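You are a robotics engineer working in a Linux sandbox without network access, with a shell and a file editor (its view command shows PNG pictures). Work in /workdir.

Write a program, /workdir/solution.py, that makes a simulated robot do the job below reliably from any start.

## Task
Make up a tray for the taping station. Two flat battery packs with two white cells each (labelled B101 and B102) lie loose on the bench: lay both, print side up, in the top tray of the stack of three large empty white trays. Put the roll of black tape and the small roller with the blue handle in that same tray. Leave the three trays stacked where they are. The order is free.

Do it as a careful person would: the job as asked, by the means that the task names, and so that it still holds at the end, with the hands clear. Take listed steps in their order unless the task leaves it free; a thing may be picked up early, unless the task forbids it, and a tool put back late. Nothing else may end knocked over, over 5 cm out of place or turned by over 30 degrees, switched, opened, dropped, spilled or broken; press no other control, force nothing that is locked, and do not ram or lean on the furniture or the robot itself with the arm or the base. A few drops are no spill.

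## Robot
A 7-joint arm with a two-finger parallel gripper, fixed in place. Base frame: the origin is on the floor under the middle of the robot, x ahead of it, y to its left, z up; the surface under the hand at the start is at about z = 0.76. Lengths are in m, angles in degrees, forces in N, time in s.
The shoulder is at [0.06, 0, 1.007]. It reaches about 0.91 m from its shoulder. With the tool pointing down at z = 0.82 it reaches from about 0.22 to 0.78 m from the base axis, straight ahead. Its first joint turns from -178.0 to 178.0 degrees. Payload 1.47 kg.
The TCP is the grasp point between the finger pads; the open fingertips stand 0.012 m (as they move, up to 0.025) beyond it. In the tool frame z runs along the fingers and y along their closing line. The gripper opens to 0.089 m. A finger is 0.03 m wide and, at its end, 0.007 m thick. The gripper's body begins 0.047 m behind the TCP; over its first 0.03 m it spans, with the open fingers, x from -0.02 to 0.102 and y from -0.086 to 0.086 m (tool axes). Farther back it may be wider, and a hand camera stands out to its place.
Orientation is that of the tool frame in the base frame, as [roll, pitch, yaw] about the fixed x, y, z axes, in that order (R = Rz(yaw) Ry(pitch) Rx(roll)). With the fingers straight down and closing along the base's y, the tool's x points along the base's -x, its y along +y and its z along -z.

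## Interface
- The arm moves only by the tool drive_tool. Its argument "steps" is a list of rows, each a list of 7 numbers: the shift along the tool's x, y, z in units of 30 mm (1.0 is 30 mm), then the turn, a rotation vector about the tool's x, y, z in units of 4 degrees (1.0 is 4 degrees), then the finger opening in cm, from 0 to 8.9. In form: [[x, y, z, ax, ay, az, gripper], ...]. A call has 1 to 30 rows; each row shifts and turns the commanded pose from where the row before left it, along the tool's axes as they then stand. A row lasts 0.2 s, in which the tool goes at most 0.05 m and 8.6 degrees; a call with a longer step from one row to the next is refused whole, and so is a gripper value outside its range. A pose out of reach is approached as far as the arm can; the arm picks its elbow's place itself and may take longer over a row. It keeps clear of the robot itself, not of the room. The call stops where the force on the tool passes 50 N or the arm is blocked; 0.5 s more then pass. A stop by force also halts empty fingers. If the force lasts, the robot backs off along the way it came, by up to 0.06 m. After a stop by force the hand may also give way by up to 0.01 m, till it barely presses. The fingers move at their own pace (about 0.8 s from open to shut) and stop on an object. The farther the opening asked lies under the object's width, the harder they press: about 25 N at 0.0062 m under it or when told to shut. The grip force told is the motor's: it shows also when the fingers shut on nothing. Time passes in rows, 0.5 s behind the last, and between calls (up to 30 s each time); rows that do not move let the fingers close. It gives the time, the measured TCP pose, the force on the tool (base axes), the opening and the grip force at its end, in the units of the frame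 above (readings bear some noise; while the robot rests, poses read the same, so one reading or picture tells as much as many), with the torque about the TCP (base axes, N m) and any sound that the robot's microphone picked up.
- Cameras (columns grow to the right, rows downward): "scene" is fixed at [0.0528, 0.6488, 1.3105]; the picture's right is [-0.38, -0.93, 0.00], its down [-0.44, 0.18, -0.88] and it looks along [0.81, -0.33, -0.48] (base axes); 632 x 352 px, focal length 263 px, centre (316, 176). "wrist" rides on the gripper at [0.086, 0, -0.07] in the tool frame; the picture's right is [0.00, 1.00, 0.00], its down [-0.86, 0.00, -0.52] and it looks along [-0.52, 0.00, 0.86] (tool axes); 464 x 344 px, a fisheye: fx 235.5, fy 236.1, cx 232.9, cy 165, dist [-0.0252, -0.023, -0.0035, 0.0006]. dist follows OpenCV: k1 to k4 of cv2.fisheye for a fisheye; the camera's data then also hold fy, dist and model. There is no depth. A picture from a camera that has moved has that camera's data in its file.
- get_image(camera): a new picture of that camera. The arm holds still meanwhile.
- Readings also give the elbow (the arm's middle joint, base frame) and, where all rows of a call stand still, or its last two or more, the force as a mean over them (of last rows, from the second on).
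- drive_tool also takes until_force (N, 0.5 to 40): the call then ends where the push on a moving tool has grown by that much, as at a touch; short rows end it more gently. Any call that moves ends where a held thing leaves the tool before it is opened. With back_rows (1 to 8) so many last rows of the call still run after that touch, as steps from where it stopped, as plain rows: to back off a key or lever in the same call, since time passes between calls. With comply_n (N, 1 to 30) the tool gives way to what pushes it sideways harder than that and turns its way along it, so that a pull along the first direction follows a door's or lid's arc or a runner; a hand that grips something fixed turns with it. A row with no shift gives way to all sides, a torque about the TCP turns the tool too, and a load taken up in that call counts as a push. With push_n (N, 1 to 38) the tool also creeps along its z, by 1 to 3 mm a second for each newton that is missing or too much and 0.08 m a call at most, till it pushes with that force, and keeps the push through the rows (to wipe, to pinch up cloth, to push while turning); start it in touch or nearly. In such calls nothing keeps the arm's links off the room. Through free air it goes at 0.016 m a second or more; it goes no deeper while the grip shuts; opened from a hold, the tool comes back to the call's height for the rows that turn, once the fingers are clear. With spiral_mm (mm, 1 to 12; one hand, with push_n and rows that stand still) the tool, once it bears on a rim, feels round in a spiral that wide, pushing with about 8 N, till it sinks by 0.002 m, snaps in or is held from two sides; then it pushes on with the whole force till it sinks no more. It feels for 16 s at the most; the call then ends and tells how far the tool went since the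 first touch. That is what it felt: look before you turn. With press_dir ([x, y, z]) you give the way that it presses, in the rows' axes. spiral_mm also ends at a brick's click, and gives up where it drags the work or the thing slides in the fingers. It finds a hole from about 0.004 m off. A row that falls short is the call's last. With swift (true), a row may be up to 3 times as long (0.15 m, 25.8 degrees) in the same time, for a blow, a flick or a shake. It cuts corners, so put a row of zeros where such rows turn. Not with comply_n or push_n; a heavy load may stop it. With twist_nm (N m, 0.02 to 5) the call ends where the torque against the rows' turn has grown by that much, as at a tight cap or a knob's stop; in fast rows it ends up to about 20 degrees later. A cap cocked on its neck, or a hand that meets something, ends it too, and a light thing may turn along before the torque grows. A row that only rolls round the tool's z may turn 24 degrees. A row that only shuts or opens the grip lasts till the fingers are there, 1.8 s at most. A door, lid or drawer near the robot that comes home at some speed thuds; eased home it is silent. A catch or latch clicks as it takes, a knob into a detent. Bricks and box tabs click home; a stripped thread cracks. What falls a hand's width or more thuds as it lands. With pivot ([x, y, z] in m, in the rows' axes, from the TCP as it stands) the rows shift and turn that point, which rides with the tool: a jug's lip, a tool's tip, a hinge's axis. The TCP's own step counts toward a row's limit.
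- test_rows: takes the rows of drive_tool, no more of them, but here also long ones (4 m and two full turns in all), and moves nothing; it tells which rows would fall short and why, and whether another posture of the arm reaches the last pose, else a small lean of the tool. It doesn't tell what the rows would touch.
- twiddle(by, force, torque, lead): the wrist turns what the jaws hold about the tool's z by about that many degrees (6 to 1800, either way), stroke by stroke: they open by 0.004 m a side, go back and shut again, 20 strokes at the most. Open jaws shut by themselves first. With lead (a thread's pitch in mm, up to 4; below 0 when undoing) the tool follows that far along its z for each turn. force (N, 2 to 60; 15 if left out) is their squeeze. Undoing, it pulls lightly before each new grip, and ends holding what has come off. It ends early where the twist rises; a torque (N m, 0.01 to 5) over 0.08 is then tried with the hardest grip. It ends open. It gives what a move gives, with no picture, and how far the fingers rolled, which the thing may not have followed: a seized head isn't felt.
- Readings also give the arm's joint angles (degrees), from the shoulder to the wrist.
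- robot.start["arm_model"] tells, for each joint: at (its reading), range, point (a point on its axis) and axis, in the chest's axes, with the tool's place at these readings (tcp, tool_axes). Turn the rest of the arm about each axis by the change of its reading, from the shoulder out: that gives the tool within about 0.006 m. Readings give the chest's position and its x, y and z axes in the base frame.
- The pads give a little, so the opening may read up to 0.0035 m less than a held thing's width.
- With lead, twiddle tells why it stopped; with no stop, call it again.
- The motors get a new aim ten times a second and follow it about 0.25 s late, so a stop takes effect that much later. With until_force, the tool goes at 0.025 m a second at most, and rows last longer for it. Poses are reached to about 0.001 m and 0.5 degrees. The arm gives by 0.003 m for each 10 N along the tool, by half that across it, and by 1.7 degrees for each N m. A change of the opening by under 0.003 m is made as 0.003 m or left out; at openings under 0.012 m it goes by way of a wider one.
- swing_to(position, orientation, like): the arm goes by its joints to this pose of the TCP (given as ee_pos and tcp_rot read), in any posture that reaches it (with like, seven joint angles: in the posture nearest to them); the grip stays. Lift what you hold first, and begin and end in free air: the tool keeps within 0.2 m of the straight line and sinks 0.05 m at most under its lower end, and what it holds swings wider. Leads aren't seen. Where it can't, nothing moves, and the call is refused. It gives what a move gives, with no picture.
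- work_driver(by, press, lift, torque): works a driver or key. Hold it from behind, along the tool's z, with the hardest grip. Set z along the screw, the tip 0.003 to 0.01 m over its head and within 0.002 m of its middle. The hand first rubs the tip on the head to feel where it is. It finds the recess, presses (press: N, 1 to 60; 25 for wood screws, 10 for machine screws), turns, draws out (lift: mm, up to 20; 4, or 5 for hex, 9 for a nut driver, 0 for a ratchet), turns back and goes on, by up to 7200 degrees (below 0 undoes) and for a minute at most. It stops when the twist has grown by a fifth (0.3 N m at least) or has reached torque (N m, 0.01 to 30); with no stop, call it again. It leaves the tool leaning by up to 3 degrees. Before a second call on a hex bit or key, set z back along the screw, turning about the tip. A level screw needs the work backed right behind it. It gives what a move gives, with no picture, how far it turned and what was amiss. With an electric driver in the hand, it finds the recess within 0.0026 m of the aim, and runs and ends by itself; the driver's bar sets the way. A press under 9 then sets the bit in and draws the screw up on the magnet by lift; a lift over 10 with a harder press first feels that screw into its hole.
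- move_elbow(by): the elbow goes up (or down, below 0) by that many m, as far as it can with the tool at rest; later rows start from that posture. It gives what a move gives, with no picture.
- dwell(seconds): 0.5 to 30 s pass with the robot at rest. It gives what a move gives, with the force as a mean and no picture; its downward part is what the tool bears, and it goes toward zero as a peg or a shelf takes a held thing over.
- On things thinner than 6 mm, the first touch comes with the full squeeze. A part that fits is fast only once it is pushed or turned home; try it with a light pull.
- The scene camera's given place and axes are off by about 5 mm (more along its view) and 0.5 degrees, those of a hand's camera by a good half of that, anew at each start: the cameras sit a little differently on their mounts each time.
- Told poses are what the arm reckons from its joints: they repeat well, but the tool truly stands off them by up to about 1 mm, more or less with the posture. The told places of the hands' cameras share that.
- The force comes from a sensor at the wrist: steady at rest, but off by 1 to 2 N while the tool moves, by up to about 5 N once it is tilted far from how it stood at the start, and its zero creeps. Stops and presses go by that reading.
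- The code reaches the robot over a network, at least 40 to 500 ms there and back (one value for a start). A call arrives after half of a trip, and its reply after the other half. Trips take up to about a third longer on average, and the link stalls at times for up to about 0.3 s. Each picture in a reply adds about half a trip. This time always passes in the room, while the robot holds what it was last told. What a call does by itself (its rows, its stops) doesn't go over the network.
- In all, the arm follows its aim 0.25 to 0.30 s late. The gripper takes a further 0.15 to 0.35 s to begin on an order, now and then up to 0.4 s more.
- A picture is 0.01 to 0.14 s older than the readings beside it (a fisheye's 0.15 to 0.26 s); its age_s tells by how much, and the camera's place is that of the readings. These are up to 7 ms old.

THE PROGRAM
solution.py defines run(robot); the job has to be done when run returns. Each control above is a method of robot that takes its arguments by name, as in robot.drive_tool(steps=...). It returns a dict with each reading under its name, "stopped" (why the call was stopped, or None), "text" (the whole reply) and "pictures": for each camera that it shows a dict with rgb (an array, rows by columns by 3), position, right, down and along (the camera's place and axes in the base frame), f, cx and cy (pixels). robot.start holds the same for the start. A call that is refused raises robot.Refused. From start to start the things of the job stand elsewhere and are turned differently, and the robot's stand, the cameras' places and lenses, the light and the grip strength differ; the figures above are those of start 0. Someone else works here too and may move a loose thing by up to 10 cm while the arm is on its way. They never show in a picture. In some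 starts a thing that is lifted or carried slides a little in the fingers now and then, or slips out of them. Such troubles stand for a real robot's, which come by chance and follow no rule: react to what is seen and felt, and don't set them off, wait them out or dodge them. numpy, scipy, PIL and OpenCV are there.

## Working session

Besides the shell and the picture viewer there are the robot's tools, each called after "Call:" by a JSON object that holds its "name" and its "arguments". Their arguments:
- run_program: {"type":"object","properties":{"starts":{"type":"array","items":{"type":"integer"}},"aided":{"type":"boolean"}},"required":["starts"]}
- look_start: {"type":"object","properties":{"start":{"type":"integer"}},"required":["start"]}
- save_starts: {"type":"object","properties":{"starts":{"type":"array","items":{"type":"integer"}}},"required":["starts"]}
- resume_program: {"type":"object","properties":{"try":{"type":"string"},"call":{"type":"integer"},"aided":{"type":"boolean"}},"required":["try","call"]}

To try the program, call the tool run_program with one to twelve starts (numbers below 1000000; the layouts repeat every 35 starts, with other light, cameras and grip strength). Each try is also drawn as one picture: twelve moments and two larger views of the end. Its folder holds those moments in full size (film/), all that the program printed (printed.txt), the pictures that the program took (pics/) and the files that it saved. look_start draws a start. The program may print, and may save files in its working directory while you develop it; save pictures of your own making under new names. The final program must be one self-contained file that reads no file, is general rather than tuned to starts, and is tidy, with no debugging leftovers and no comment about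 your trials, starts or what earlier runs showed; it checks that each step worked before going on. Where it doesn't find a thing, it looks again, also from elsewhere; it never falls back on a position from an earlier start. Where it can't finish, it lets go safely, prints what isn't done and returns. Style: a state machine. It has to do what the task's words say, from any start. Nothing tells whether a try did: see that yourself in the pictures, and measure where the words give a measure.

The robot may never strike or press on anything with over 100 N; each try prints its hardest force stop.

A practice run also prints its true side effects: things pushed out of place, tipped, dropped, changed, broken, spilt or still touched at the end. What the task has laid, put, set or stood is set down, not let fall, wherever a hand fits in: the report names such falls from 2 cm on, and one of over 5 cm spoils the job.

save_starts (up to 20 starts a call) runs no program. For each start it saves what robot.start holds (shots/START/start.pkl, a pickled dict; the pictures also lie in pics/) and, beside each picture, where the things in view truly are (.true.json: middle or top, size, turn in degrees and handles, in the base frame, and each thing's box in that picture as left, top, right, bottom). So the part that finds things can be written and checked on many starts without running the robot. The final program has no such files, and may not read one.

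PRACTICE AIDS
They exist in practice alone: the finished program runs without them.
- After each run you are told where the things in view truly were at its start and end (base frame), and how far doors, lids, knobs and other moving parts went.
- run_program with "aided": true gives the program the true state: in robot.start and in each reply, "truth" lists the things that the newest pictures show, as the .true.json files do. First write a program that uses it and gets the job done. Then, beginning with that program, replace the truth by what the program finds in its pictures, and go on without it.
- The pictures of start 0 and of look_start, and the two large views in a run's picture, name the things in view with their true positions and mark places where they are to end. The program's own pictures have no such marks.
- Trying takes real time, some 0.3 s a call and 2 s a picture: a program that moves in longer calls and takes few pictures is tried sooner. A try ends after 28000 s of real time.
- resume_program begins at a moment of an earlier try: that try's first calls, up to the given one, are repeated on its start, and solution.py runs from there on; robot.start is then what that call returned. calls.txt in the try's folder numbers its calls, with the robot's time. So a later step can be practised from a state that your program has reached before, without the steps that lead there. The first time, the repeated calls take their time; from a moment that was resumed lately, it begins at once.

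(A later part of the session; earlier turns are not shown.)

Call:
{"name": "run_program", "arguments": {"starts": [105,106,107,108,109,110,111,112,113,114,115,116]}}

```text
start 105: the program ran to its end; ended at 694 s after 311 calls; force stops 0; side effects: none; picture: runs/036_start105/film.png
truly, at the start (base frame, m): plain battery pack middle [0.548, 0.344, 0.763], turned 2.0 degrees; large tray middle [0.665, -0.095, 0.794], turned -90.0 degrees; plain battery pack middle [0.581, -0.543, 0.763], turned -103.0 degrees; insulating tape middle [0.597, 0.192, 0.769], turned -17.0 degrees; tape roller middle [0.603, -0.391, 0.769], turned -12.0 degrees; large battery tray middle [0.665, -0.095, 0.781], turned -90.0 degrees; large battery tray middle [0.665, -0.095, 0.768], turned -90.0 degrees; tape strip middle [0.682, -0.272, 0.761], turned -89.0 degrees; tape strip middle [0.7, -0.271, 0.761], turned -89.0 degrees; carrier pad middle [0.792, 0.228, 0.771], turned -90.0 degrees; laptop base middle [0.792, 0.228, 0.788], turned -90.0 degrees; tape strip middle [0.718, -0.271, 0.761], turned -89.0 degrees; tape strip middle [0.736, -0.27, 0.761], turned -89.0 degrees; tape strip middle [0.754, -0.27, 0.761], turned -89.0 degrees
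truly, at the end (base frame, m): plain battery pack middle [0.612, -0.075, 0.792], turned 90.0 degrees; large tray middle [0.665, -0.095, 0.794], turned -90.0 degrees; plain battery pack middle [0.797, -0.073, 0.792], turned 90.0 degrees; insulating tape middle [0.709, -0.053, 0.798], turned -40.0 degrees; tape roller middle [0.756, -0.201, 0.798], turned 0.0 degrees; laid tape strip middle [0.572, -0.023, 0.795], turned 90.0 degrees; lead of pack b one zero two middle [0.549, -0.001, 0.791], turned to -1.2 degrees (shut 0.0, open 90.0); large battery tray middle [0.665, -0.095, 0.781], turned -90.0 degrees; large battery tray middle [0.665, -0.095, 0.768], turned -90.0 degrees; lead of pack b one zero one middle [0.734, 0.001, 0.791], turned to -1.2 degrees (shut 0.0, open 90.0); laid tape strip middle [0.758, -0.021, 0.795], turned 90.0 degrees; tape strip middle [0.682, -0.272, 0.761], turned -89.0 degrees; tape strip middle [0.7, -0.271, 0.761], turned -89.0 degrees; roller wheel middle [0.821, -0.202, 0.801], turned to 125.2 degrees (shut 0.0, open 360.0); tape strip middle [0.718, -0.271, 0.761], turned -89.0 degrees; tape strip middle [0.736, -0.27, 0.761], turned -89.0 degrees
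truly, parts that move: roller wheel turns from 0 (shut) to 360 (open) degrees: -0 at the start, -0 to 126.4 on the way, 125.2 at the end; lead of pack b one zero one turns from 0 (shut) to 90 (open) degrees: -0.9 at the start, -3 to -0.9 on the way, -1.2 at the end; right margin of the tape sheet turns from 0 (shut) to 90 (open) degrees: -0 at the start, -0 to -0 on the way, -0 at the end; left margin of the tape sheet turns from 0 (shut) to 90 (open) degrees: -0 at the start, -0 to -0 on the way, -0 at the end; probe clamp lever turns from -3 (shut) to 80 (open) degrees: 80 at the start, 80 to 80 on the way, 80 at the end; tester start button slides from 0 (shut) to 4 (open) mm: -0 at the start, -0 to -0 on the way, -0 at the end; lead of pack b one zero two turns from 0 (shut) to 90 (open) degrees: -0.9 at the start, -3 to 2.4 on the way, -1.2 at the end; lead of pack b one zero seven turns from 0 (shut) to 90 (open) degrees: -0.4 at the start, -0.4 to -0.4 on the way, -0.4 at the end
SET_DOWN: it slipped out of the fingers
BRING_OVER: it slipped out of the fingers
BRING_OVER: it slipped out of the fingers
The tray is made up.

start 106: the program ran to its end; ended at 417 s after 199 calls; force stops 0; side effects: none; picture: runs/036_start106/film.png
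truly, at the start (base frame, m): plain battery pack middle [0.638, 0.33, 0.763], turned -49.0 degrees; large tray middle [0.765, -0.095, 0.794], turned -90.0 degrees; plain battery pack middle [0.58, -0.538, 0.763], turned 54.0 degrees; insulating tape middle [0.545, 0.121, 0.769], turned 127.0 degrees; tape roller middle [0.643, -0.344, 0.769], turned 164.0 degrees; roller wheel middle [0.58, -0.325, 0.772], turned to 0.0 degrees (shut 0.0, open 360.0); large battery tray middle [0.765, -0.095, 0.781], turned -90.0 degrees; large battery tray middle [0.765, -0.095, 0.768], turned -90.0 degrees
truly, at the end (base frame, m): plain battery pack middle [0.711, -0.071, 0.792], turned 90.0 degrees; large tray middle [0.765, -0.095, 0.794], turned -90.0 degrees; plain battery pack middle [0.897, -0.072, 0.792], turned 90.0 degrees; insulating tape middle [0.81, -0.052, 0.798], turned 113.0 degrees; tape roller middle [0.857, -0.194, 0.798], turned -180.0 degrees; laid tape strip middle [0.671, -0.019, 0.795], turned 90.0 degrees; lead of pack b one zero two middle [0.648, 0.003, 0.791], turned to -1.2 degrees (shut 0.0, open 90.0); large battery tray middle [0.765, -0.095, 0.781], turned -90.0 degrees; roller wheel middle [0.792, -0.194, 0.802], turned to 1.7 degrees (shut 0.0, open 360.0); large battery tray middle [0.765, -0.095, 0.768], turned -90.0 degrees; lead of pack b one zero one middle [0.835, 0.002, 0.791], turned to -1.2 degrees (shut 0.0, open 90.0); laid tape strip middle [0.858, -0.02, 0.795], turned 90.0 degrees; tape strip middle [0.782, -0.272, 0.761], turned -89.0 degrees; tape strip middle [0.8, -0.271, 0.761], turned -89.0 degrees; tape strip middle [0.818, -0.271, 0.761], turned -89.0 degrees; tape strip middle [0.836, -0.27, 0.761], turned -89.0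 degrees
truly, parts that move: roller wheel turns from 0 (shut) to 360 (open) degrees: 0 at the start, 0 to 1.7 on the way, 1.7 at the end; lead of pack b one zero one turns from 0 (shut) to 90 (open) degrees: -0.9 at the start, -1.6 to -0.9 on the way, -1.2 at the end; right margin of the tape sheet turns from 0 (shut) to 90 (open) degrees: -0 at the start, -0 to -0 on the way, -0 at the end; left margin of the tape sheet turns from 0 (shut) to 90 (open) degrees: -0 at the start, -0 to -0 on the way, -0 at the end; probe clamp lever turns from -3 (shut) to 80 (open) degrees: 80 at the start, 80 to 80 on the way, 80 at the end; lead of pack b one zero two turns from 0 (shut) to 90 (open) degrees: -0.9 at the start, -3 to -0.9 on the way, -1.2 at the end; lead of pack b one zero seven turns from 0 (shut) to 90 (open) degrees: -0.4 at the start, -0.4 to -0.4 on the way, -0.4 at the end; left margin of the part-used tape sheet turns from 0 (shut) to 90 (open) degrees: -0 at the start, -0 to -0 on the way, -0 at the end
The tray is made up.

start 107: the program ran to its end; ended at 416 s after 198 calls; force stops 0; side effects: none; picture: runs/036_start107/film.png
truly, at the start (base frame, m): plain battery pack middle [0.543, 0.39, 0.763], turned 81.0 degrees; large tray middle [0.715, -0.045, 0.794], turned -90.0 degrees; plain battery pack middle [0.589, -0.505, 0.763], turned -147.0 degrees; insulating tape middle [0.671, 0.318, 0.769], turned -68.0 degrees; tape roller middle [0.529, -0.303, 0.769], turned 118.0 degrees; roller wheel middle [0.499, -0.245, 0.772], turned to -0.0 degrees (shut 0.0, open 360.0); large battery tray middle [0.715, -0.045, 0.781], turned -90.0 degrees; large battery tray middle [0.715, -0.045, 0.768], turned -90.0 degrees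; tape strip middle [0.732, -0.222, 0.761], turned -89.0 degrees; tape strip middle [0.75, -0.221, 0.761], turned -89.0 degrees; tape strip middle [0.768, -0.221, 0.761], turned -89.0 degrees; tape strip middle [0.786, -0.22, 0.761], turned -89.0 degrees; tape strip middle [0.804, -0.22, 0.761], turned -89.0 degrees
truly, at the end (base frame, m): plain battery pack middle [0.663, -0.023, 0.792], turned 90.0 degrees; large tray middle [0.715, -0.045, 0.794], turned -90.0 degrees; plain battery pack middle [0.848, -0.023, 0.792], turned 90.0 degrees; insulating tape middle [0.758, -0.002, 0.798], turned -95.0 degrees; tape roller middle [0.806, -0.145, 0.798], turned 180.0 degrees; laid tape strip middle [0.623, 0.029, 0.795], turned 90.0 degrees; large battery tray middle [0.715, -0.045, 0.781], turned -90.0 degrees; roller wheel middle [0.741, -0.145, 0.802], turned to 0.4 degrees (shut 0.0, open 360.0); large battery tray middle [0.715, -0.045, 0.768], turned -90.0 degrees; lead of pack b one zero one middle [0.785, 0.051, 0.791], turned to -1.2 degrees (shut 0.0, open 90.0); laid tape strip middle [0.808, 0.029, 0.795], turned 90.0 degrees; tape strip middle [0.732, -0.222, 0.761], turned -89.0 degrees; tape strip middle [0.75, -0.221, 0.761], turned -89.0 degrees; tape strip middle [0.768, -0.221, 0.761], turned -89.0 degrees; tape strip middle [0.786, -0.22, 0.761], turned -89.0 degrees; tape strip middle [0.804, -0.22, 0.761], turned -89.0 degrees
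truly, parts that move: roller wheel turns from 0 (shut) to 360 (open) degrees: -0 at the start, -0 to 0.4 on the way, 0.4 at the end; lead of pack b one zero one turns from 0 (shut) to 90 (open) degrees: -0.9 at the start, -2.6 to -0.9 on the way, -1.2 at the end; left margin of the tape sheet turns from 0 (shut) to 90 (open) degrees: -0 at the start, -0 to -0 on the way, -0 at the end; right margin of the tape sheet turns from 0 (shut) to 90 (open) degrees: -0 at the start, -0 to -0 on the way, -0 at the end; probe clamp lever turns from -3 (shut) to 80 (open) degrees: 80 at the start, 80 to 80 on the way, 80 at the end; tester power switch turns from 0 (shut) to 90 (open) degrees: 0 at the start, 0 to 0 on the way, 0 at the end; ioniser rotor turns from 0 (shut) to 360 (open) degrees: 0 at the start, 0 to 0 on the way, 0 at the end; lead of pack b one zero two turns from 0 (shut) to 90 (open) degrees: -0.9 at the start, -3.2 to -0.4 on the way, -0.4 at the end
PICK_UP: the roll of tape is no longer where it was seen
The tray is made up.

start 108: the program ran to its end; ended at 440 s after 208 calls; force stops 0; side effects: none; picture: runs/036_start108/film.png
truly, at the start (base frame, m): plain battery pack middle [0.531, 0.371, 0.763], turned -170.0 degrees; large tray middle [0.715, -0.045, 0.794], turned -90.0 degrees; plain battery pack middle [0.579, -0.549, 0.763], turned 11.0 degrees; insulating tape middle [0.586, 0.196, 0.769], turned 167.0 degrees; tape roller middle [0.632, -0.39, 0.769], turned -90.0 degrees; roller wheel middle [0.632, -0.455, 0.773], turned to -0.3 degrees (shut 0.0, open 360.0); tape strip middle [0.734, -0.292, 0.761], turned -89.0 degrees; laid tape strip middle [0.622, -0.5, 0.766], turned 11.0 degrees; tape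 strip middle [0.732, -0.222, 0.761], turned -89.0 degrees; tape strip middle [0.752, -0.292, 0.761], turned -89.0 degrees; tape strip middle [0.75, -0.221, 0.761], turned -89.0 degrees; tape strip middle [0.77, -0.291, 0.761], turned -89.0 degrees; tape strip middle [0.768, -0.221, 0.761], turned -89.0 degrees; tape strip middle [0.788, -0.291, 0.761], turned -89.0 degrees; tape strip middle [0.786, -0.22, 0.761], turned -89.0 degrees; large battery tray middle [0.715, -0.045, 0.781], turned -90.0 degrees
truly, at the end (base frame, m): plain battery pack middle [0.663, -0.021, 0.792], turned 90.0 degrees; large tray middle [0.715, -0.045, 0.794], turned -90.0 degrees; plain battery pack middle [0.849, -0.019, 0.792], turned 90.0 degrees; insulating tape middle [0.761, 0.002, 0.798], turned 131.0 degrees; tape roller middle [0.807, -0.144, 0.798], turned 0.0 degrees; laid tape strip middle [0.623, 0.031, 0.795], turned 90.0 degrees; lead of pack b one zero two middle [0.6, 0.053, 0.791], turned to -1.1 degrees (shut 0.0, open 90.0); large battery tray middle [0.715, -0.045, 0.781], turned -90.0 degrees; large battery tray middle [0.715, -0.045, 0.768], turned -90.0 degrees; lead of pack b one zero one middle [0.787, 0.055, 0.791], turned to -1.2 degrees (shut 0.0, open 90.0); laid tape strip middle [0.81, 0.033, 0.795], turned 90.0 degrees; tape strip middle [0.732, -0.222, 0.761], turned -89.0 degrees; roller wheel middle [0.872, -0.144, 0.801], turned to -0.5 degrees (shut 0.0, open 360.0); tape strip middle [0.75, -0.221, 0.761], turned -89.0 degrees; tape strip middle [0.768, -0.221, 0.761], turned -89.0 degrees; tape strip middle [0.786, -0.22, 0.761], turned -89.0 degrees
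truly, parts that move: roller wheel turns from 0 (shut) to 360 (open) degrees: -0.3 at the start, -1.2 to -0.3 on the way, -0.5 at the end; lead of pack b one zero two turns from 0 (shut) to 90 (open) degrees: -0.9 at the start, -2.6 to -0.9 on the way, -1.1 at the end; lead of pack b one zero one turns from 0 (shut) to 90 (open) degrees: -1.2 at the start, -2.6 to -1 on the way, -1.2 at the end; right margin of the tape sheet turns from 0 (shut) to 90 (open) degrees: -0 at the start, -0 to -0 on the way, -0 at the end; probe clamp lever turns from -3 (shut) to 80 (open) degrees: 80 at the start, 80 to 80 on the way, 80 at the end; tester start button slides from 0 (shut) to 4 (open) mm: -0 at the start, -0 to -0 on the way, -0 at the end; tester mode dial turns from 0 (shut) to 90 (open) degrees: 0 at the start, 0 to 0 on the way, 0 at the end; ioniser switch turns from 0 (shut) to 90 (open) degrees: 0 at the start, 0 to 0 on the way, 0 at the end
PICK_UP: the fingers came down on something
The tray is made up.

start 109: the program ran to its end; ended at 485 s after 248 calls; force stops 0; side effects: none; picture: runs/036_start109/film.png
truly, at the start (base frame, m): plain battery pack middle [0.478, 0.371, 0.763], turned -167.0 degrees; large tray middle [0.665, -0.095, 0.794], turned -90.0 degrees; plain battery pack middle [0.563, -0.599, 0.763], turned 178.0 degrees; insulating tape middle [0.536, 0.127, 0.769], turned -69.0 degrees; tape roller middle [0.628, -0.338, 0.769], turned -89.0 degrees; lead of pack b one zero two middle [0.42, 0.293, 0.762], turned to -0.9 degrees (shut 0.0, open 90.0); laid tape strip middle [0.436, 0.321, 0.766], turned -167.0 degrees; large battery tray middle [0.665, -0.095, 0.781], turned -90.0 degrees; large battery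 tray middle [0.665, -0.095, 0.768], turned -90.0 degrees; carrier pad middle [0.792, 0.228, 0.771], turned -90.0 degrees; laptop base middle [0.792, 0.228, 0.788], turned -90.0 degrees
truly, at the end (base frame, m): plain battery pack middle [0.613, -0.072, 0.792], turned 90.0 degrees; large tray middle [0.665, -0.095, 0.794], turned -90.0 degrees; plain battery pack middle [0.798, -0.074, 0.792], turned 90.0 degrees; insulating tape middle [0.71, -0.055, 0.798], turned -84.0 degrees; tape roller middle [0.753, -0.195, 0.798], turned -1.0 degrees; laid tape strip middle [0.573, -0.02, 0.795], turned 90.0 degrees; lead of pack b one zero two middle [0.55, 0.002, 0.791], turned to -1.2 degrees (shut 0.0, open 90.0); large battery tray middle [0.665, -0.095, 0.781], turned -90.0 degrees; large battery tray middle [0.665, -0.095, 0.768], turned -90.0 degrees; lead of pack b one zero one middle [0.736, 0.0, 0.791], turned to -1.2 degrees (shut 0.0, open 90.0); laid tape strip middle [0.759, -0.022, 0.795], turned 90.0 degrees; tape strip middle [0.682, -0.272, 0.761], turned -89.0 degrees; roller wheel middle [0.818, -0.196, 0.802], turned to 2.6 degrees (shut 0.0, open 360.0); tape strip middle [0.7, -0.271, 0.761], turned -89.0 degrees; tape strip middle [0.718, -0.271, 0.761], turned -89.0 degrees; tape strip middle [0.736, -0.27, 0.761], turned -89.0 degrees
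truly, parts that move: lead of pack b one zero two turns from 0 (shut) to 90 (open) degrees: -0.9 at the start, -3.2 to -0.9 on the way, -1.2 at the end; roller wheel turns from 0 (shut) to 360 (open) degrees: -0 at the start, -0 to 2.6 on the way, 2.6 at the end; lead of pack b one zero one turns from 0 (shut) to 90 (open) degrees: -0.9 at the start, -2.7 to -0.9 on the way, -1.2 at the end; left margin of the tape sheet turns from 0 (shut) to 90 (open) degrees: -0 at the start, -0 to -0 on the way, -0 at the end; right margin of the tape sheet turns from 0 (shut) to 90 (open) degrees: -0 at the start, -0 to -0 on the way, -0 at the end; probe clamp lever turns from -3 (shut) to 80 (open) degrees: 80 at the start, 80 to 80 on the way, 80 at the end; tester start button slides from 0 (shut) to 4 (open) mm: -0 at the start, -0 to -0 on the way, -0 at the end; lead of pack b one zero seven turns from 0 (shut) to 90 (open) degrees: -0.4 at the start, -0.4 to -0.4 on the way, -0.4 at the end
The tray is made up.

start 110: the program ran to its end; ended at 410 s after 196 calls; force stops 0; side effects: none; picture: runs/036_start110/film.png
truly, at the start (base frame, m): plain battery pack middle [0.548, 0.378, 0.763], turned 42.0 degrees; large tray middle [0.665, -0.045, 0.794], turned -90.0 degrees; plain battery pack middle [0.494, -0.46, 0.763], turned 27.0 degrees; insulating tape middle [0.478, 0.223, 0.769], turned -86.0 degrees; tape roller middle [0.484, -0.259, 0.769], turned -42.0 degrees; roller wheel middle [0.532, -0.302, 0.772], turned to 0.0 degrees (shut 0.0, open 360.0); large battery tray middle [0.665, -0.045, 0.781], turned -90.0 degrees; large battery tray middle [0.665, -0.045, 0.768], turned -90.0 degrees; tape strip middle [0.682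, -0.222, 0.761], turned -89.0 degrees; lead of pack b one zero one middle [0.532, -0.371, 0.762], turned to -0.9 degrees (shut 0.0, open 90.0); tape strip middle [0.7, -0.221, 0.761], turned -89.0 degrees; laid tape strip middle [0.523, -0.401, 0.766], turned 27.0 degrees; tape strip middle [0.718, -0.221, 0.761], turned -89.0 degrees; tape strip middle [0.684, -0.292, 0.761], turned -89.0 degrees; tape strip middle [0.736, -0.22, 0.761], turned -89.0 degrees; tape strip middle [0.702, -0.292, 0.761], turned -89.0 degrees
truly, at the end (base frame, m): plain battery pack middle [0.613, -0.023, 0.792], turned 90.0 degrees; large tray middle [0.665, -0.045, 0.794], turned -90.0 degrees; plain battery pack middle [0.797, -0.022, 0.792], turned 90.0 degrees; insulating tape middle [0.709, -0.001, 0.798], turned -114.0 degrees; tape roller middle [0.756, -0.145, 0.798], turned 0.0 degrees; laid tape strip middle [0.573, 0.029, 0.795], turned 90.0 degrees; large battery tray middle [0.665, -0.045, 0.781], turned -90.0 degrees; large battery tray middle [0.665, -0.045, 0.768], turned -90.0 degrees; lead of pack b one zero one middle [0.734, 0.053, 0.791], turned to -1.2 degrees (shut 0.0, open 90.0); laid tape strip middle [0.758, 0.03, 0.795], turned 90.0 degrees; tape strip middle [0.682, -0.222, 0.761], turned -89.0 degrees; roller wheel middle [0.821, -0.145, 0.802], turned to -4.2 degrees (shut 0.0, open 360.0); tape strip middle [0.7, -0.221, 0.761], turned -89.0 degrees; tape strip middle [0.718, -0.221, 0.761], turned -89.0 degrees; tape strip middle [0.736, -0.22, 0.761], turned -89.0 degrees; tape strip middle [0.754, -0.22, 0.761], turned -89.0 degrees
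truly, parts that move: roller wheel turns from 0 (shut) to 360 (open) degrees: 0 at the start, -4.2 to 2.8 on the way, -4.2 at the end; lead of pack b one zero one turns from 0 (shut) to 90 (open) degrees: -0.9 at the start, -2.8 to -0.9 on the way, -1.2 at the end; right margin of the tape sheet turns from 0 (shut) to 90 (open) degrees: -0 at the start, -0 to -0 on the way, -0 at the end; left margin of the tape sheet turns from 0 (shut) to 90 (open) degrees: -0 at the start, -0 to -0 on the way, -0 at the end; probe clamp lever turns from -3 (shut) to 80 (open) degrees: 80 at the start, 80 to 80 on the way, 80 at the end; lead of pack b one zero two turns from 0 (shut) to 90 (open) degrees: -0.9 at the start, -2.7 to -0.9 on the way, -1.2 at the end; lead of pack b one zero seven turns from 0 (shut) to 90 (open) degrees: -0.4 at the start, -0.4 to -0.4 on the way, -0.4 at the end; left margin of the part-used tape sheet turns from 0 (shut) to 90 (open) degrees: -0 at the start, -0 to -0 on the way, -0 at the end
The tray is made up.

start 111: the program ran to its end; ended at 491 s after 249 calls; force stops 0; side effects: none; picture: runs/036_start111/film.png
truly, at the start (base frame, m): plain battery pack middle [0.567, 0.414, 0.763], turned -148.0 degrees; large tray middle [0.715, -0.045, 0.794], turned -90.0 degrees; plain battery pack middle [0.546, -0.307, 0.763], turned -170.0 degrees; insulating tape middle [0.532, 0.241, 0.769], turned 11.0 degrees; tape roller middle [0.666, -0.456, 0.769], turned 161.0 degrees; laid tape strip middle [0.502, -0.355, 0.766], turned -170.0 degrees; lead of pack b one zero one middle [0.484, -0.382, 0.762], turned to -0.9 degrees (shut 0.0, open 90.0); roller wheel middle [0.604, -0.435, 0.772], turned to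 -0.0 degrees (shut 0.0, open 360.0); tape strip middle [0.732, -0.222, 0.761], turned -89.0 degrees; tape strip middle [0.734, -0.292, 0.761], turned -89.0 degrees; tape strip middle [0.75, -0.221, 0.761], turned -89.0 degrees; large battery tray middle [0.715, -0.045, 0.781], turned -90.0 degrees; tape strip middle [0.752, -0.292, 0.761], turned -89.0 degrees; tape strip middle [0.768, -0.221, 0.761], turned -89.0 degrees; large battery tray middle [0.715, -0.045, 0.768], turned -90.0 degrees; tape strip middle [0.77, -0.291, 0.761], turned -89.0 degrees
truly, at the end (base frame, m): plain battery pack middle [0.665, -0.02, 0.792], turned 90.0 degrees; large tray middle [0.717, -0.045, 0.794], turned -90.0 degrees; plain battery pack middle [0.852, -0.017, 0.792], turned 90.0 degrees; insulating tape middle [0.765, 0.0, 0.798], turned -15.0 degrees; tape roller middle [0.81, -0.143, 0.798], turned 180.0 degrees; laid tape strip middle [0.625, 0.032, 0.795], turned 90.0 degrees; large battery tray middle [0.716, -0.045, 0.781], turned -90.0 degrees; roller wheel middle [0.745, -0.143, 0.801], turned to 3.2 degrees (shut 0.0, open 360.0); large battery tray middle [0.715, -0.045, 0.768], turned -90.0 degrees; lead of pack b one zero one middle [0.789, 0.057, 0.791], turned to -1.2 degrees (shut 0.0, open 90.0); laid tape strip middle [0.812, 0.035, 0.795], turned 90.0 degrees; tape strip middle [0.732, -0.222, 0.761], turned -89.0 degrees; tape strip middle [0.75, -0.221, 0.761], turned -89.0 degrees; tape strip middle [0.768, -0.221, 0.761], turned -89.0 degrees; tape strip middle [0.786, -0.22, 0.761], turned -89.0 degrees; tape strip middle [0.804, -0.22, 0.761], turned -89.0 degrees
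truly, parts that move: lead of pack b one zero one turns from 0 (shut) to 90 (open) degrees: -0.9 at the start, -2.7 to 2.4 on the way, -1.2 at the end; roller wheel turns from 0 (shut) to 360 (open) degrees: -0 at the start, -0 to 3.2 on the way, 3.2 at the end; right margin of the tape sheet turns from 0 (shut) to 90 (open) degrees: -0 at the start, -0 to -0 on the way, -0 at the end; probe clamp lever turns from -3 (shut) to 80 (open) degrees: 80 at the start, 80 to 80 on the way, 80 at the end; left margin of the tape sheet turns from 0 (shut) to 90 (open) degrees: -0 at the start, -0 to -0 on the way, -0 at the end; tester mode dial turns from 0 (shut) to 90 (open) degrees: 0 at the start, 0 to 0 on the way, 0 at the end; emergency stop knob slides from 0 (shut) to 8 (open) mm: 0 at the start, 0 to 0 on the way, 0 at the end; ioniser rotor turns from 0 (shut) to 360 (open) degrees: 0 at the start, 0 to 0 on the way, 0 at the end
BRING_OVER: the pack has slid in the fingers
The tray is made up.

start 112: the program ran to its end; ended at 384 s after 202 calls; force stops 0; side effects: none; picture: runs/036_start112/film.png
truly, at the start (base frame, m): plain battery pack middle [0.527, 0.328, 0.763], turned 118.0 degrees; large tray middle [0.715, -0.095, 0.794], turned -90.0 degrees; plain battery pack middle [0.57, -0.555, 0.763], turned 61.0 degrees; insulating tape middle [0.675, 0.143, 0.769], turned -87.0 degrees; tape roller middle [0.604, -0.32, 0.769], turned 141.0 degrees; roller wheel middle [0.553, -0.28, 0.772], turned to -0.0 degrees (shut 0.0, open 360.0); laid tape strip middle [0.561, -0.49, 0.766], turned 61.0 degrees
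truly, at the end (base frame, m): plain battery pack middle [0.662, -0.071, 0.792], turned 90.0 degrees; large tray middle [0.715, -0.095, 0.794], turned -90.0 degrees; plain battery pack middle [0.85, -0.071, 0.792], turned 90.0 degrees; insulating tape middle [0.76, -0.05, 0.798], turned -100.0 degrees; tape roller middle [0.808, -0.193, 0.798], turned -180.0 degrees; laid tape strip middle [0.622, -0.019, 0.795], turned 90.0 degrees; lead of pack b one zero two middle [0.599, 0.003, 0.791], turned to -0.6 degrees (shut 0.0, open 90.0); large battery tray middle [0.715, -0.095, 0.781], turned -90.0 degrees; roller wheel middle [0.743, -0.193, 0.802], turned to -98.0 degrees (shut 0.0, open 360.0); large battery tray middle [0.715, -0.095, 0.768], turned -90.0 degrees; lead of pack b one zero one middle [0.788, 0.004, 0.791], turned to -1.2 degrees (shut 0.0, open 90.0); laid tape strip middle [0.811, -0.019, 0.795], turned 90.0 degrees; tape strip middle [0.732, -0.272, 0.761], turned -89.0 degrees; tape strip middle [0.75, -0.271, 0.761], turned -89.0 degrees; tape strip middle [0.768, -0.271, 0.761], turned -89.0 degrees; tape strip middle [0.786, -0.27, 0.761], turned -89.0 degrees
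truly, parts that move: roller wheel turns from 0 (shut) to 360 (open) degrees: -0 at the start, -101.8 to -0 on the way, -98 at the end; lead of pack b one zero one turns from 0 (shut) to 90 (open) degrees: -0.9 at the start, -2.8 to -0.9 on the way, -1.2 at the end; left margin of the tape sheet turns from 0 (shut) to 90 (open) degrees: -0 at the start, -0 to -0 on the way, -0 at the end; right margin of the tape sheet turns from 0 (shut) to 90 (open) degrees: -0 at the start, -0 to -0 on the way, -0 at the end; probe clamp lever turns from -3 (shut) to 80 (open) degrees: 80 at the start, 80 to 80 on the way, 80 at the end; emergency stop knob slides from 0 (shut) to 8 (open) mm: 0 at the start, 0 to 0 on the way, 0 at the end; ioniser rotor turns from 0 (shut) to 360 (open) degrees: 0 at the start, 0 to 0 on the way, 0 at the end; lead of pack b one zero two turns from 0 (shut) to 90 (open) degrees: -0.9 at the start, -3 to -0.6 on the way, -0.6 at the end
PICK_UP: the fingers did not get the roller
SET_DOWN: it slipped out of the fingers
The tray is made up.

start 113: the program ran to its end; ended at 311 s after 170 calls; force stops 0; side effects: none; picture: runs/036_start113/film.png
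truly, at the start (base frame, m): plain battery pack middle [0.611, 0.358, 0.763], turned 89.0 degrees; large tray middle [0.715, -0.095, 0.794], turned -90.0 degrees; plain battery pack middle [0.563, -0.555, 0.763], turned 91.0 degrees; insulating tape middle [0.647, 0.1, 0.769], turned 20.0 degrees; tape roller middle [0.637, -0.351, 0.769], turned -113.0 degrees; lead of pack b one zero one middle [0.499, -0.482, 0.762], turned to -0.9 degrees (shut 0.0, open 90.0); laid tape strip middle [0.523, -0.504, 0.766], turned 91.0 degrees
truly, at the end (base frame, m): plain battery pack middle [0.662, -0.072, 0.792], turned 90.0 degrees; large tray middle [0.715, -0.095, 0.794], turned -90.0 degrees; plain battery pack middle [0.847, -0.074, 0.792], turned 90.0 degrees; insulating tape middle [0.759, -0.055, 0.798], turned -19.0 degrees; tape roller middle [0.804, -0.198, 0.798], turned 0.0 degrees; laid tape strip middle [0.622, -0.019, 0.795], turned 90.0 degrees; large battery tray middle [0.715, -0.095, 0.781], turned -90.0 degrees; large battery tray middle [0.715, -0.095, 0.768], turned -90.0 degrees; lead of pack b one zero one middle [0.784, 0.0, 0.791], turned to -1.2 degrees (shut 0.0, open 90.0); laid tape strip middle [0.807, -0.022, 0.795], turned 90.0 degrees; tape strip middle [0.732, -0.272, 0.761], turned -89.0 degrees; roller wheel middle [0.869, -0.198, 0.802], turned to 48.4 degrees (shut 0.0, open 360.0); tape strip middle [0.75, -0.271, 0.761], turned -89.0 degrees; tape strip middle [0.768, -0.271, 0.761], turned -89.0 degrees; tape strip middle [0.786, -0.27, 0.761], turned -89.0 degrees; tape strip middle [0.804, -0.27, 0.761], turned -89.0 degrees
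truly, parts that move: lead of pack b one zero one turns from 0 (shut) to 90 (open) degrees: -0.9 at the start, -1.4 to -0.9 on the way, -1.2 at the end; roller wheel turns from 0 (shut) to 360 (open) degrees: -0 at the start, -0 to 48.6 on the way, 48.4 at the end; right margin of the tape sheet turns from 0 (shut) to 90 (open) degrees: -0 at the start, -0 to -0 on the way, -0 at the end; left margin of the tape sheet turns from 0 (shut) to 90 (open) degrees: -0 at the start, -0 to -0 on the way, -0 at the end; probe clamp lever turns from -3 (shut) to 80 (open) degrees: 80 at the start, 80 to 80 on the way, 80 at the end; lead of pack b one zero two turns from 0 (shut) to 90 (open) degrees: -0.9 at the start, -3.1 to -0.9 on the way, -1.2 at the end; lead of pack b one zero seven turns from 0 (shut) to 90 (open) degrees: -0.4 at the start, -0.4 to -0.4 on the way, -0.4 at the end; left margin of the part-used tape sheet turns from 0 (shut) to 90 (open) degrees: -0 at the start, -0 to -0 on the way, -0 at the end
PICK_UP: the fingers did not get the roller
The tray is made up.

start 114: the program ran to its end; ended at 684 s after 295 calls; force stops 0; side effects: none; picture: runs/036_start114/film.png
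truly, at the start (base frame, m): plain battery pack middle [0.212, 0.608, 0.763], turned 68.0 degrees; large tray middle [0.608, 0.403, 0.794], turned -45.0 degrees; plain battery pack middle [0.894, -0.036, 0.763], turned -55.0 degrees; insulating tape middle [0.302, 0.448, 0.769], turned 56.0 degrees; tape roller middle [0.701, 0.193, 0.769], turned -134.0 degrees; roller wheel middle [0.656, 0.146, 0.772], turned to 0.0 degrees (shut 0.0, open 360.0)
truly, at the end (base frame, m): plain battery pack middle [0.555, 0.383, 0.792], turned 135.0 degrees; large tray middle [0.608, 0.403, 0.794], turned -45.0 degrees; plain battery pack middle [0.686, 0.516, 0.792], turned 135.0 degrees; insulating tape middle [0.609, 0.468, 0.798], turned 33.0 degrees; tape roller middle [0.743, 0.398, 0.798], turned -135.0 degrees; laid tape strip middle [0.49, 0.391, 0.795], turned 135.0 degrees; lead of pack b one zero two middle [0.458, 0.391, 0.791], turned to -1.1 degrees (shut 0.0, open 90.0); large battery tray middle [0.608, 0.403, 0.781], turned -45.0 degrees; roller wheel middle [0.697, 0.352, 0.802], turned to 4.4 degrees (shut 0.0, open 360.0); large battery tray middle [0.608, 0.403, 0.768], turned -45.0 degrees; lead of pack b one zero one middle [0.589, 0.524, 0.791], turned to -1.2 degrees (shut 0.0, open 90.0); laid tape strip middle [0.622, 0.525, 0.795], turned 135.0 degrees; tape strip middle [0.745, 0.291, 0.761], turned -43.0 degrees; tape strip middle [0.757, 0.304, 0.761], turned -43.0 degrees; tape strip middle [0.77, 0.317, 0.761], turned -43.0 degrees; tape strip middle [0.782, 0.33, 0.761], turned -43.0 degrees
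truly, parts that move: roller wheel turns from 0 (shut) to 360 (open) degrees: 0 at the start, -0.5 to 4.4 on the way, 4.4 at the end; lead of pack b one zero one turns from 0 (shut) to 90 (open) degrees: -0.9 at the start, -2.9 to 2.4 on the way, -1.2 at the end; right margin of the tape sheet turns from 0 (shut) to 90 (open) degrees: -0 at the start, -0 to -0 on the way, -0 at the end; left margin of the tape sheet turns from 0 (shut) to 90 (open) degrees: -0 at the start, -0 to -0 on the way, -0 at the end; probe clamp lever turns from -3 (shut) to 80 (open) degrees: 80 at the start, 80 to 80 on the way, 80 at the end; lead of pack b one zero two turns from 0 (shut) to 90 (open) degrees: -0.9 at the start, -2.8 to -0.9 on the way, -1.1 at the end; lead of pack b one zero seven turns from 0 (shut) to 90 (open) degrees: -0.4 at the start, -0.4 to -0.4 on the way, -0.4 at the end; left margin of the part-used tape sheet turns from 0 (shut) to 90 (open) degrees: -0 at the start, -0 to -0 on the way, -0 at the end
BRING_OVER: it slipped out of the fingers
The tray is made up.

start 115: the program ran to its end; ended at 699 s after 377 calls; force stops 0; side effects: none; picture: runs/036_start115/film.png
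truly, at the start (base frame, m): plain battery pack middle [0.549, 0.312, 0.763], turned 47.0 degrees; large tray middle [0.715, -0.095, 0.794], turned -90.0 degrees; plain battery pack middle [0.536, -0.64, 0.763], turned 87.0 degrees; insulating tape middle [0.582, 0.096, 0.769], turned -98.0 degrees; tape roller middle [0.623, -0.469, 0.769], turned 91.0 degrees; large battery tray middle [0.715, -0.095, 0.781], turned -90.0 degrees; large battery tray middle [0.715, -0.095, 0.768], turned -90.0 degrees; tape strip middle [0.732, -0.272, 0.761], turned -89.0 degrees
truly, at the end (base frame, m): plain battery pack middle [0.663, -0.073, 0.792], turned 90.0 degrees; large tray middle [0.715, -0.095, 0.794], turned -90.0 degrees; plain battery pack middle [0.85, -0.071, 0.792], turned 90.0 degrees; insulating tape middle [0.76, -0.049, 0.798], turned -141.0 degrees; tape roller middle [0.807, -0.193, 0.798], turned 0.0 degrees; laid tape strip middle [0.623, -0.021, 0.795], turned 90.0 degrees; lead of pack b one zero two middle [0.6, 0.001, 0.791], turned to -1.2 degrees (shut 0.0, open 90.0); large battery tray middle [0.715, -0.095, 0.781], turned -90.0 degrees; large battery tray middle [0.715, -0.095, 0.768], turned -90.0 degrees; lead of pack b one zero one middle [0.787, 0.003, 0.791], turned to -1.2 degrees (shut 0.0, open 90.0); laid tape strip middle [0.81, -0.019, 0.795], turned 90.0 degrees; tape strip middle [0.732, -0.272, 0.761], turned -89.0 degrees; roller wheel middle [0.872, -0.193, 0.802], turned to 227.2 degrees (shut 0.0, open 360.0); tape strip middle [0.75, -0.271, 0.761], turned -89.0 degrees; tape strip middle [0.768, -0.271, 0.761], turned -89.0 degrees; tape strip middle [0.786, -0.27, 0.761], turned -89.0 degrees
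truly, parts that move: roller wheel turns from 0 (shut) to 360 (open) degrees: -0 at the start, -0 to 227.2 on the way, 227.2 at the end; lead of pack b one zero one turns from 0 (shut) to 90 (open) degrees: -0.9 at the start, -3 to -0.9 on the way, -1.2 at the end; right margin of the tape sheet turns from 0 (shut) to 90 (open) degrees: -0 at the start, -0 to -0 on the way, -0 at the end; left margin of the tape sheet turns from 0 (shut) to 90 (open) degrees: -0 at the start, -0 to -0 on the way, -0 at the end; probe clamp lever turns from -3 (shut) to 80 (open) degrees: 80 at the start, 80 to 80 on the way, 80 at the end; tester start button slides from 0 (shut) to 4 (open) mm: -0 at the start, -0 to -0 on the way, -0 at the end; lead of pack b one zero two turns from 0 (shut) to 90 (open) degrees: -0.9 at the start, -2.7 to -0.9 on the way, -1.2 at the end; lead of pack b one zero seven turns from 0 (shut) to 90 (open) degrees: -0.4 at the start, -0.4 to -0.4 on the way, -0.4 at the end
SET_DOWN: it slipped out of the fingers
PICK_UP: the fingers did not get the roller
SET_DOWN: it slipped out of the fingers
The tray is made up.

start 116: the program ran to its end; ended at 403 s after 212 calls; force stops 0; side effects: none; picture: runs/036_start116/film.png
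truly, at the start (base frame, m): plain battery pack middle [0.511, 0.314, 0.763], turned 90.0 degrees; large tray middle [0.665, -0.145, 0.794], turned -90.0 degrees; plain battery pack middle [0.495, -0.675, 0.763], turned -155.0 degrees; insulating tape middle [0.596, 0.07, 0.769], turned -19.0 degrees; tape roller middle [0.565, -0.462, 0.769], turned 94.0 degrees; roller wheel middle [0.561, -0.397, 0.772], turned to -0.0 degrees (shut 0.0, open 360.0); large battery tray middle [0.665, -0.145, 0.781], turned -90.0 degrees; tape strip middle [0.682, -0.322, 0.761], turned -89.0 degrees; large battery tray middle [0.665, -0.145, 0.768], turned -90.0 degrees; tape strip middle [0.684, -0.392, 0.761], turned -89.0 degrees; tape strip middle [0.7, -0.321, 0.761], turned -89.0 degrees; tape strip middle [0.702, -0.392, 0.761], turned -89.0 degrees
truly, at the end (base frame, m): plain battery pack middle [0.609, -0.122, 0.792], turned 90.0 degrees; large tray middle [0.665, -0.145, 0.794], turned -90.0 degrees; plain battery pack middle [0.798, -0.123, 0.792], turned 90.0 degrees; insulating tape middle [0.71, -0.102, 0.798], turned -21.0 degrees; tape roller middle [0.754, -0.246, 0.798], turned 0.0 degrees; laid tape strip middle [0.57, -0.07, 0.795], turned 90.0 degrees; lead of pack b one zero two middle [0.547, -0.047, 0.791], turned to -1.2 degrees (shut 0.0, open 90.0); large battery tray middle [0.665, -0.145, 0.781], turned -90.0 degrees; large battery tray middle [0.665, -0.145, 0.768], turned -90.0 degrees; lead of pack b one zero one middle [0.736, -0.048, 0.791], turned to -1.2 degrees (shut 0.0, open 90.0); laid tape strip middle [0.759, -0.071, 0.795], turned 90.0 degrees; tape strip middle [0.682, -0.322, 0.761], turned -89.0 degrees; roller wheel middle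 [0.819, -0.246, 0.802], turned to -37.7 degrees (shut 0.0, open 360.0); tape strip middle [0.7, -0.321, 0.761], turned -89.0 degrees; tape strip middle [0.718, -0.321, 0.761], turned -89.0 degrees; tape strip middle [0.736, -0.32, 0.761], turned -89.0 degrees
truly, parts that move: roller wheel turns from 0 (shut) to 360 (open) degrees: -0 at the start, -39.1 to -0 on the way, -37.7 at the end; right margin of the tape sheet turns from 0 (shut) to 90 (open) degrees: -0 at the start, -0 to -0 on the way, -0 at the end; lead of pack b one zero one turns from 0 (shut) to 90 (open) degrees: -0.9 at the start, -2.8 to -0.9 on the way, -1.2 at the end; left margin of the tape sheet turns from 0 (shut) to 90 (open) degrees: -0 at the start, -0 to -0 on the way, -0 at the end; probe clamp lever turns from -3 (shut) to 80 (open) degrees: 80 at the start, 80 to 80 on the way, 80 at the end; emergency stop knob slides from 0 (shut) to 8 (open) mm: 0 at the start, 0 to 0 on the way, 0 at the end; ioniser rotor turns from 0 (shut) to 360 (open) degrees: 0 at the start, 0 to 0 on the way, 0 at the end; call lamp switch turns from 0 (shut) to 90 (open) degrees: 0 at the start, 0 to 0 on the way, 0 at the end
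PICK_UP: the fingers did not get the roller
The tray is made up.
```

View /workdir/runs/036_start105/film.png

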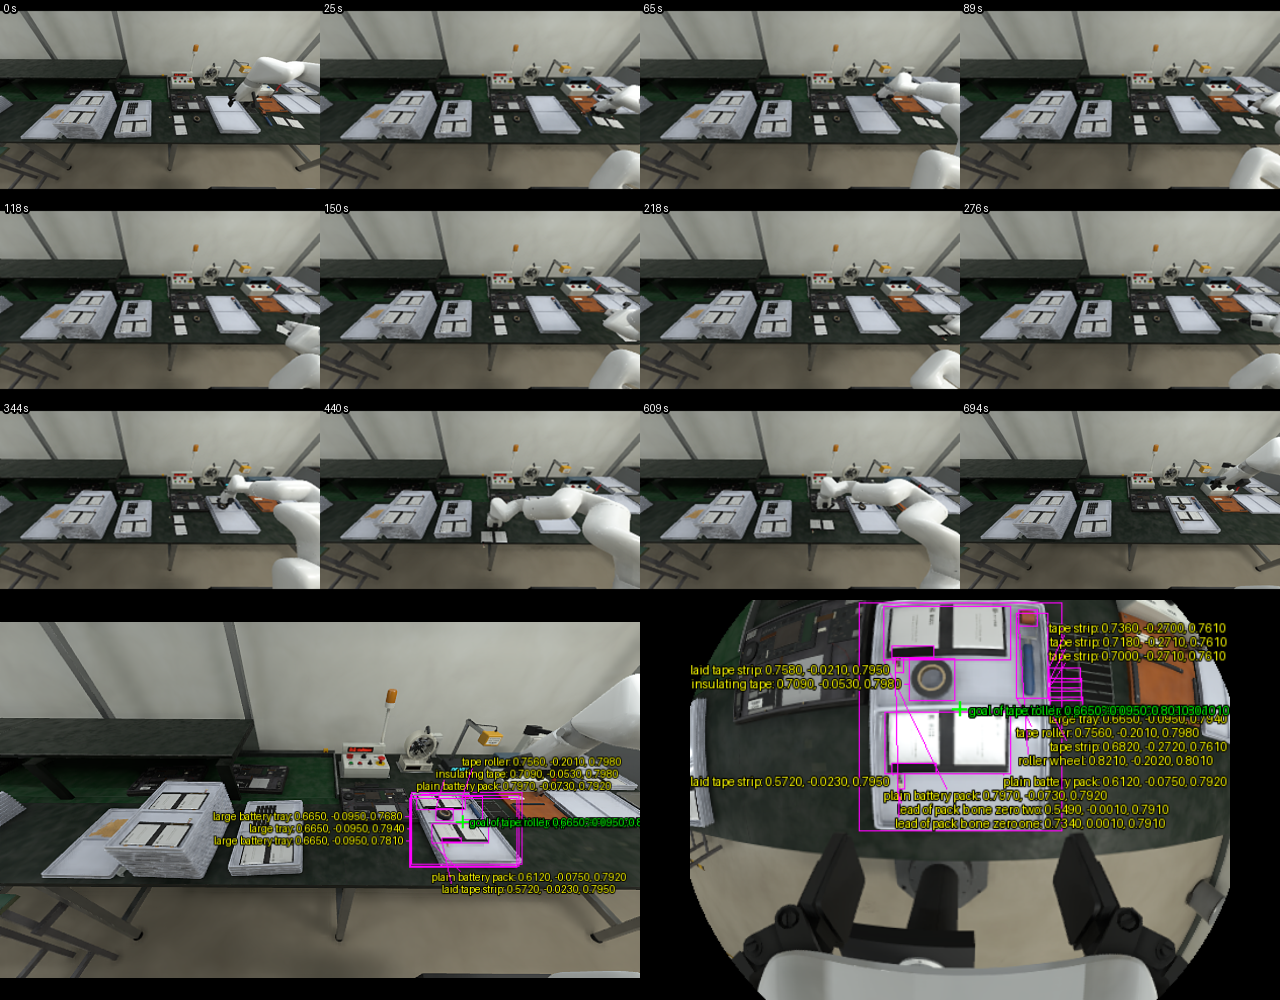

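```bash
cd /workdir && cp solution.py sol_v1_12of12.bak; ls runs/036_start105 runs/036_start105/film; ls runs/036_start105/pics | tail -4; cat > fin.py <<'EOF'
import sys,glob,cv2,numpy as np
ims=[]
for r in sorted(sum([glob.glob(g) for g in sys.argv[1:]],[])):
    f=sorted(glob.glob(r+'/pics/*wrist.png'))[-1];m=cv2.imread(f)[20:290,110:360];m=cv2.resize(m,None,fx=1.5,fy=1.5,interpolation=cv2.INTER_CUBIC)
    cv2.putText(m,r.split('start')[-1],(4,18),0,0.6,(0,255,255),2);ims.append(m)
while len(ims)%4: ims.append(ims[0]*0)
cv2.imwrite('v/fin.png',np.vstack([np.hstack(ims[i:i+4]) for i in range(0,len(ims),4)]))
EOF
python3 fin.py 'runs/036_*'
```

```text
runs/036_start105:
calls.txt
film
film.png
pics
printed.txt
solution.py

runs/036_start105/film:
00_0s.png
01_25s.png
02_65s.png
03_89s.png
04_118s.png
05_150s.png
06_218s.png
07_276s.png
08_344s.png
09_440s.png
10_609s.png
11_694s.png
334_wrist.json
334_wrist.png
359_wrist.json
359_wrist.png
```

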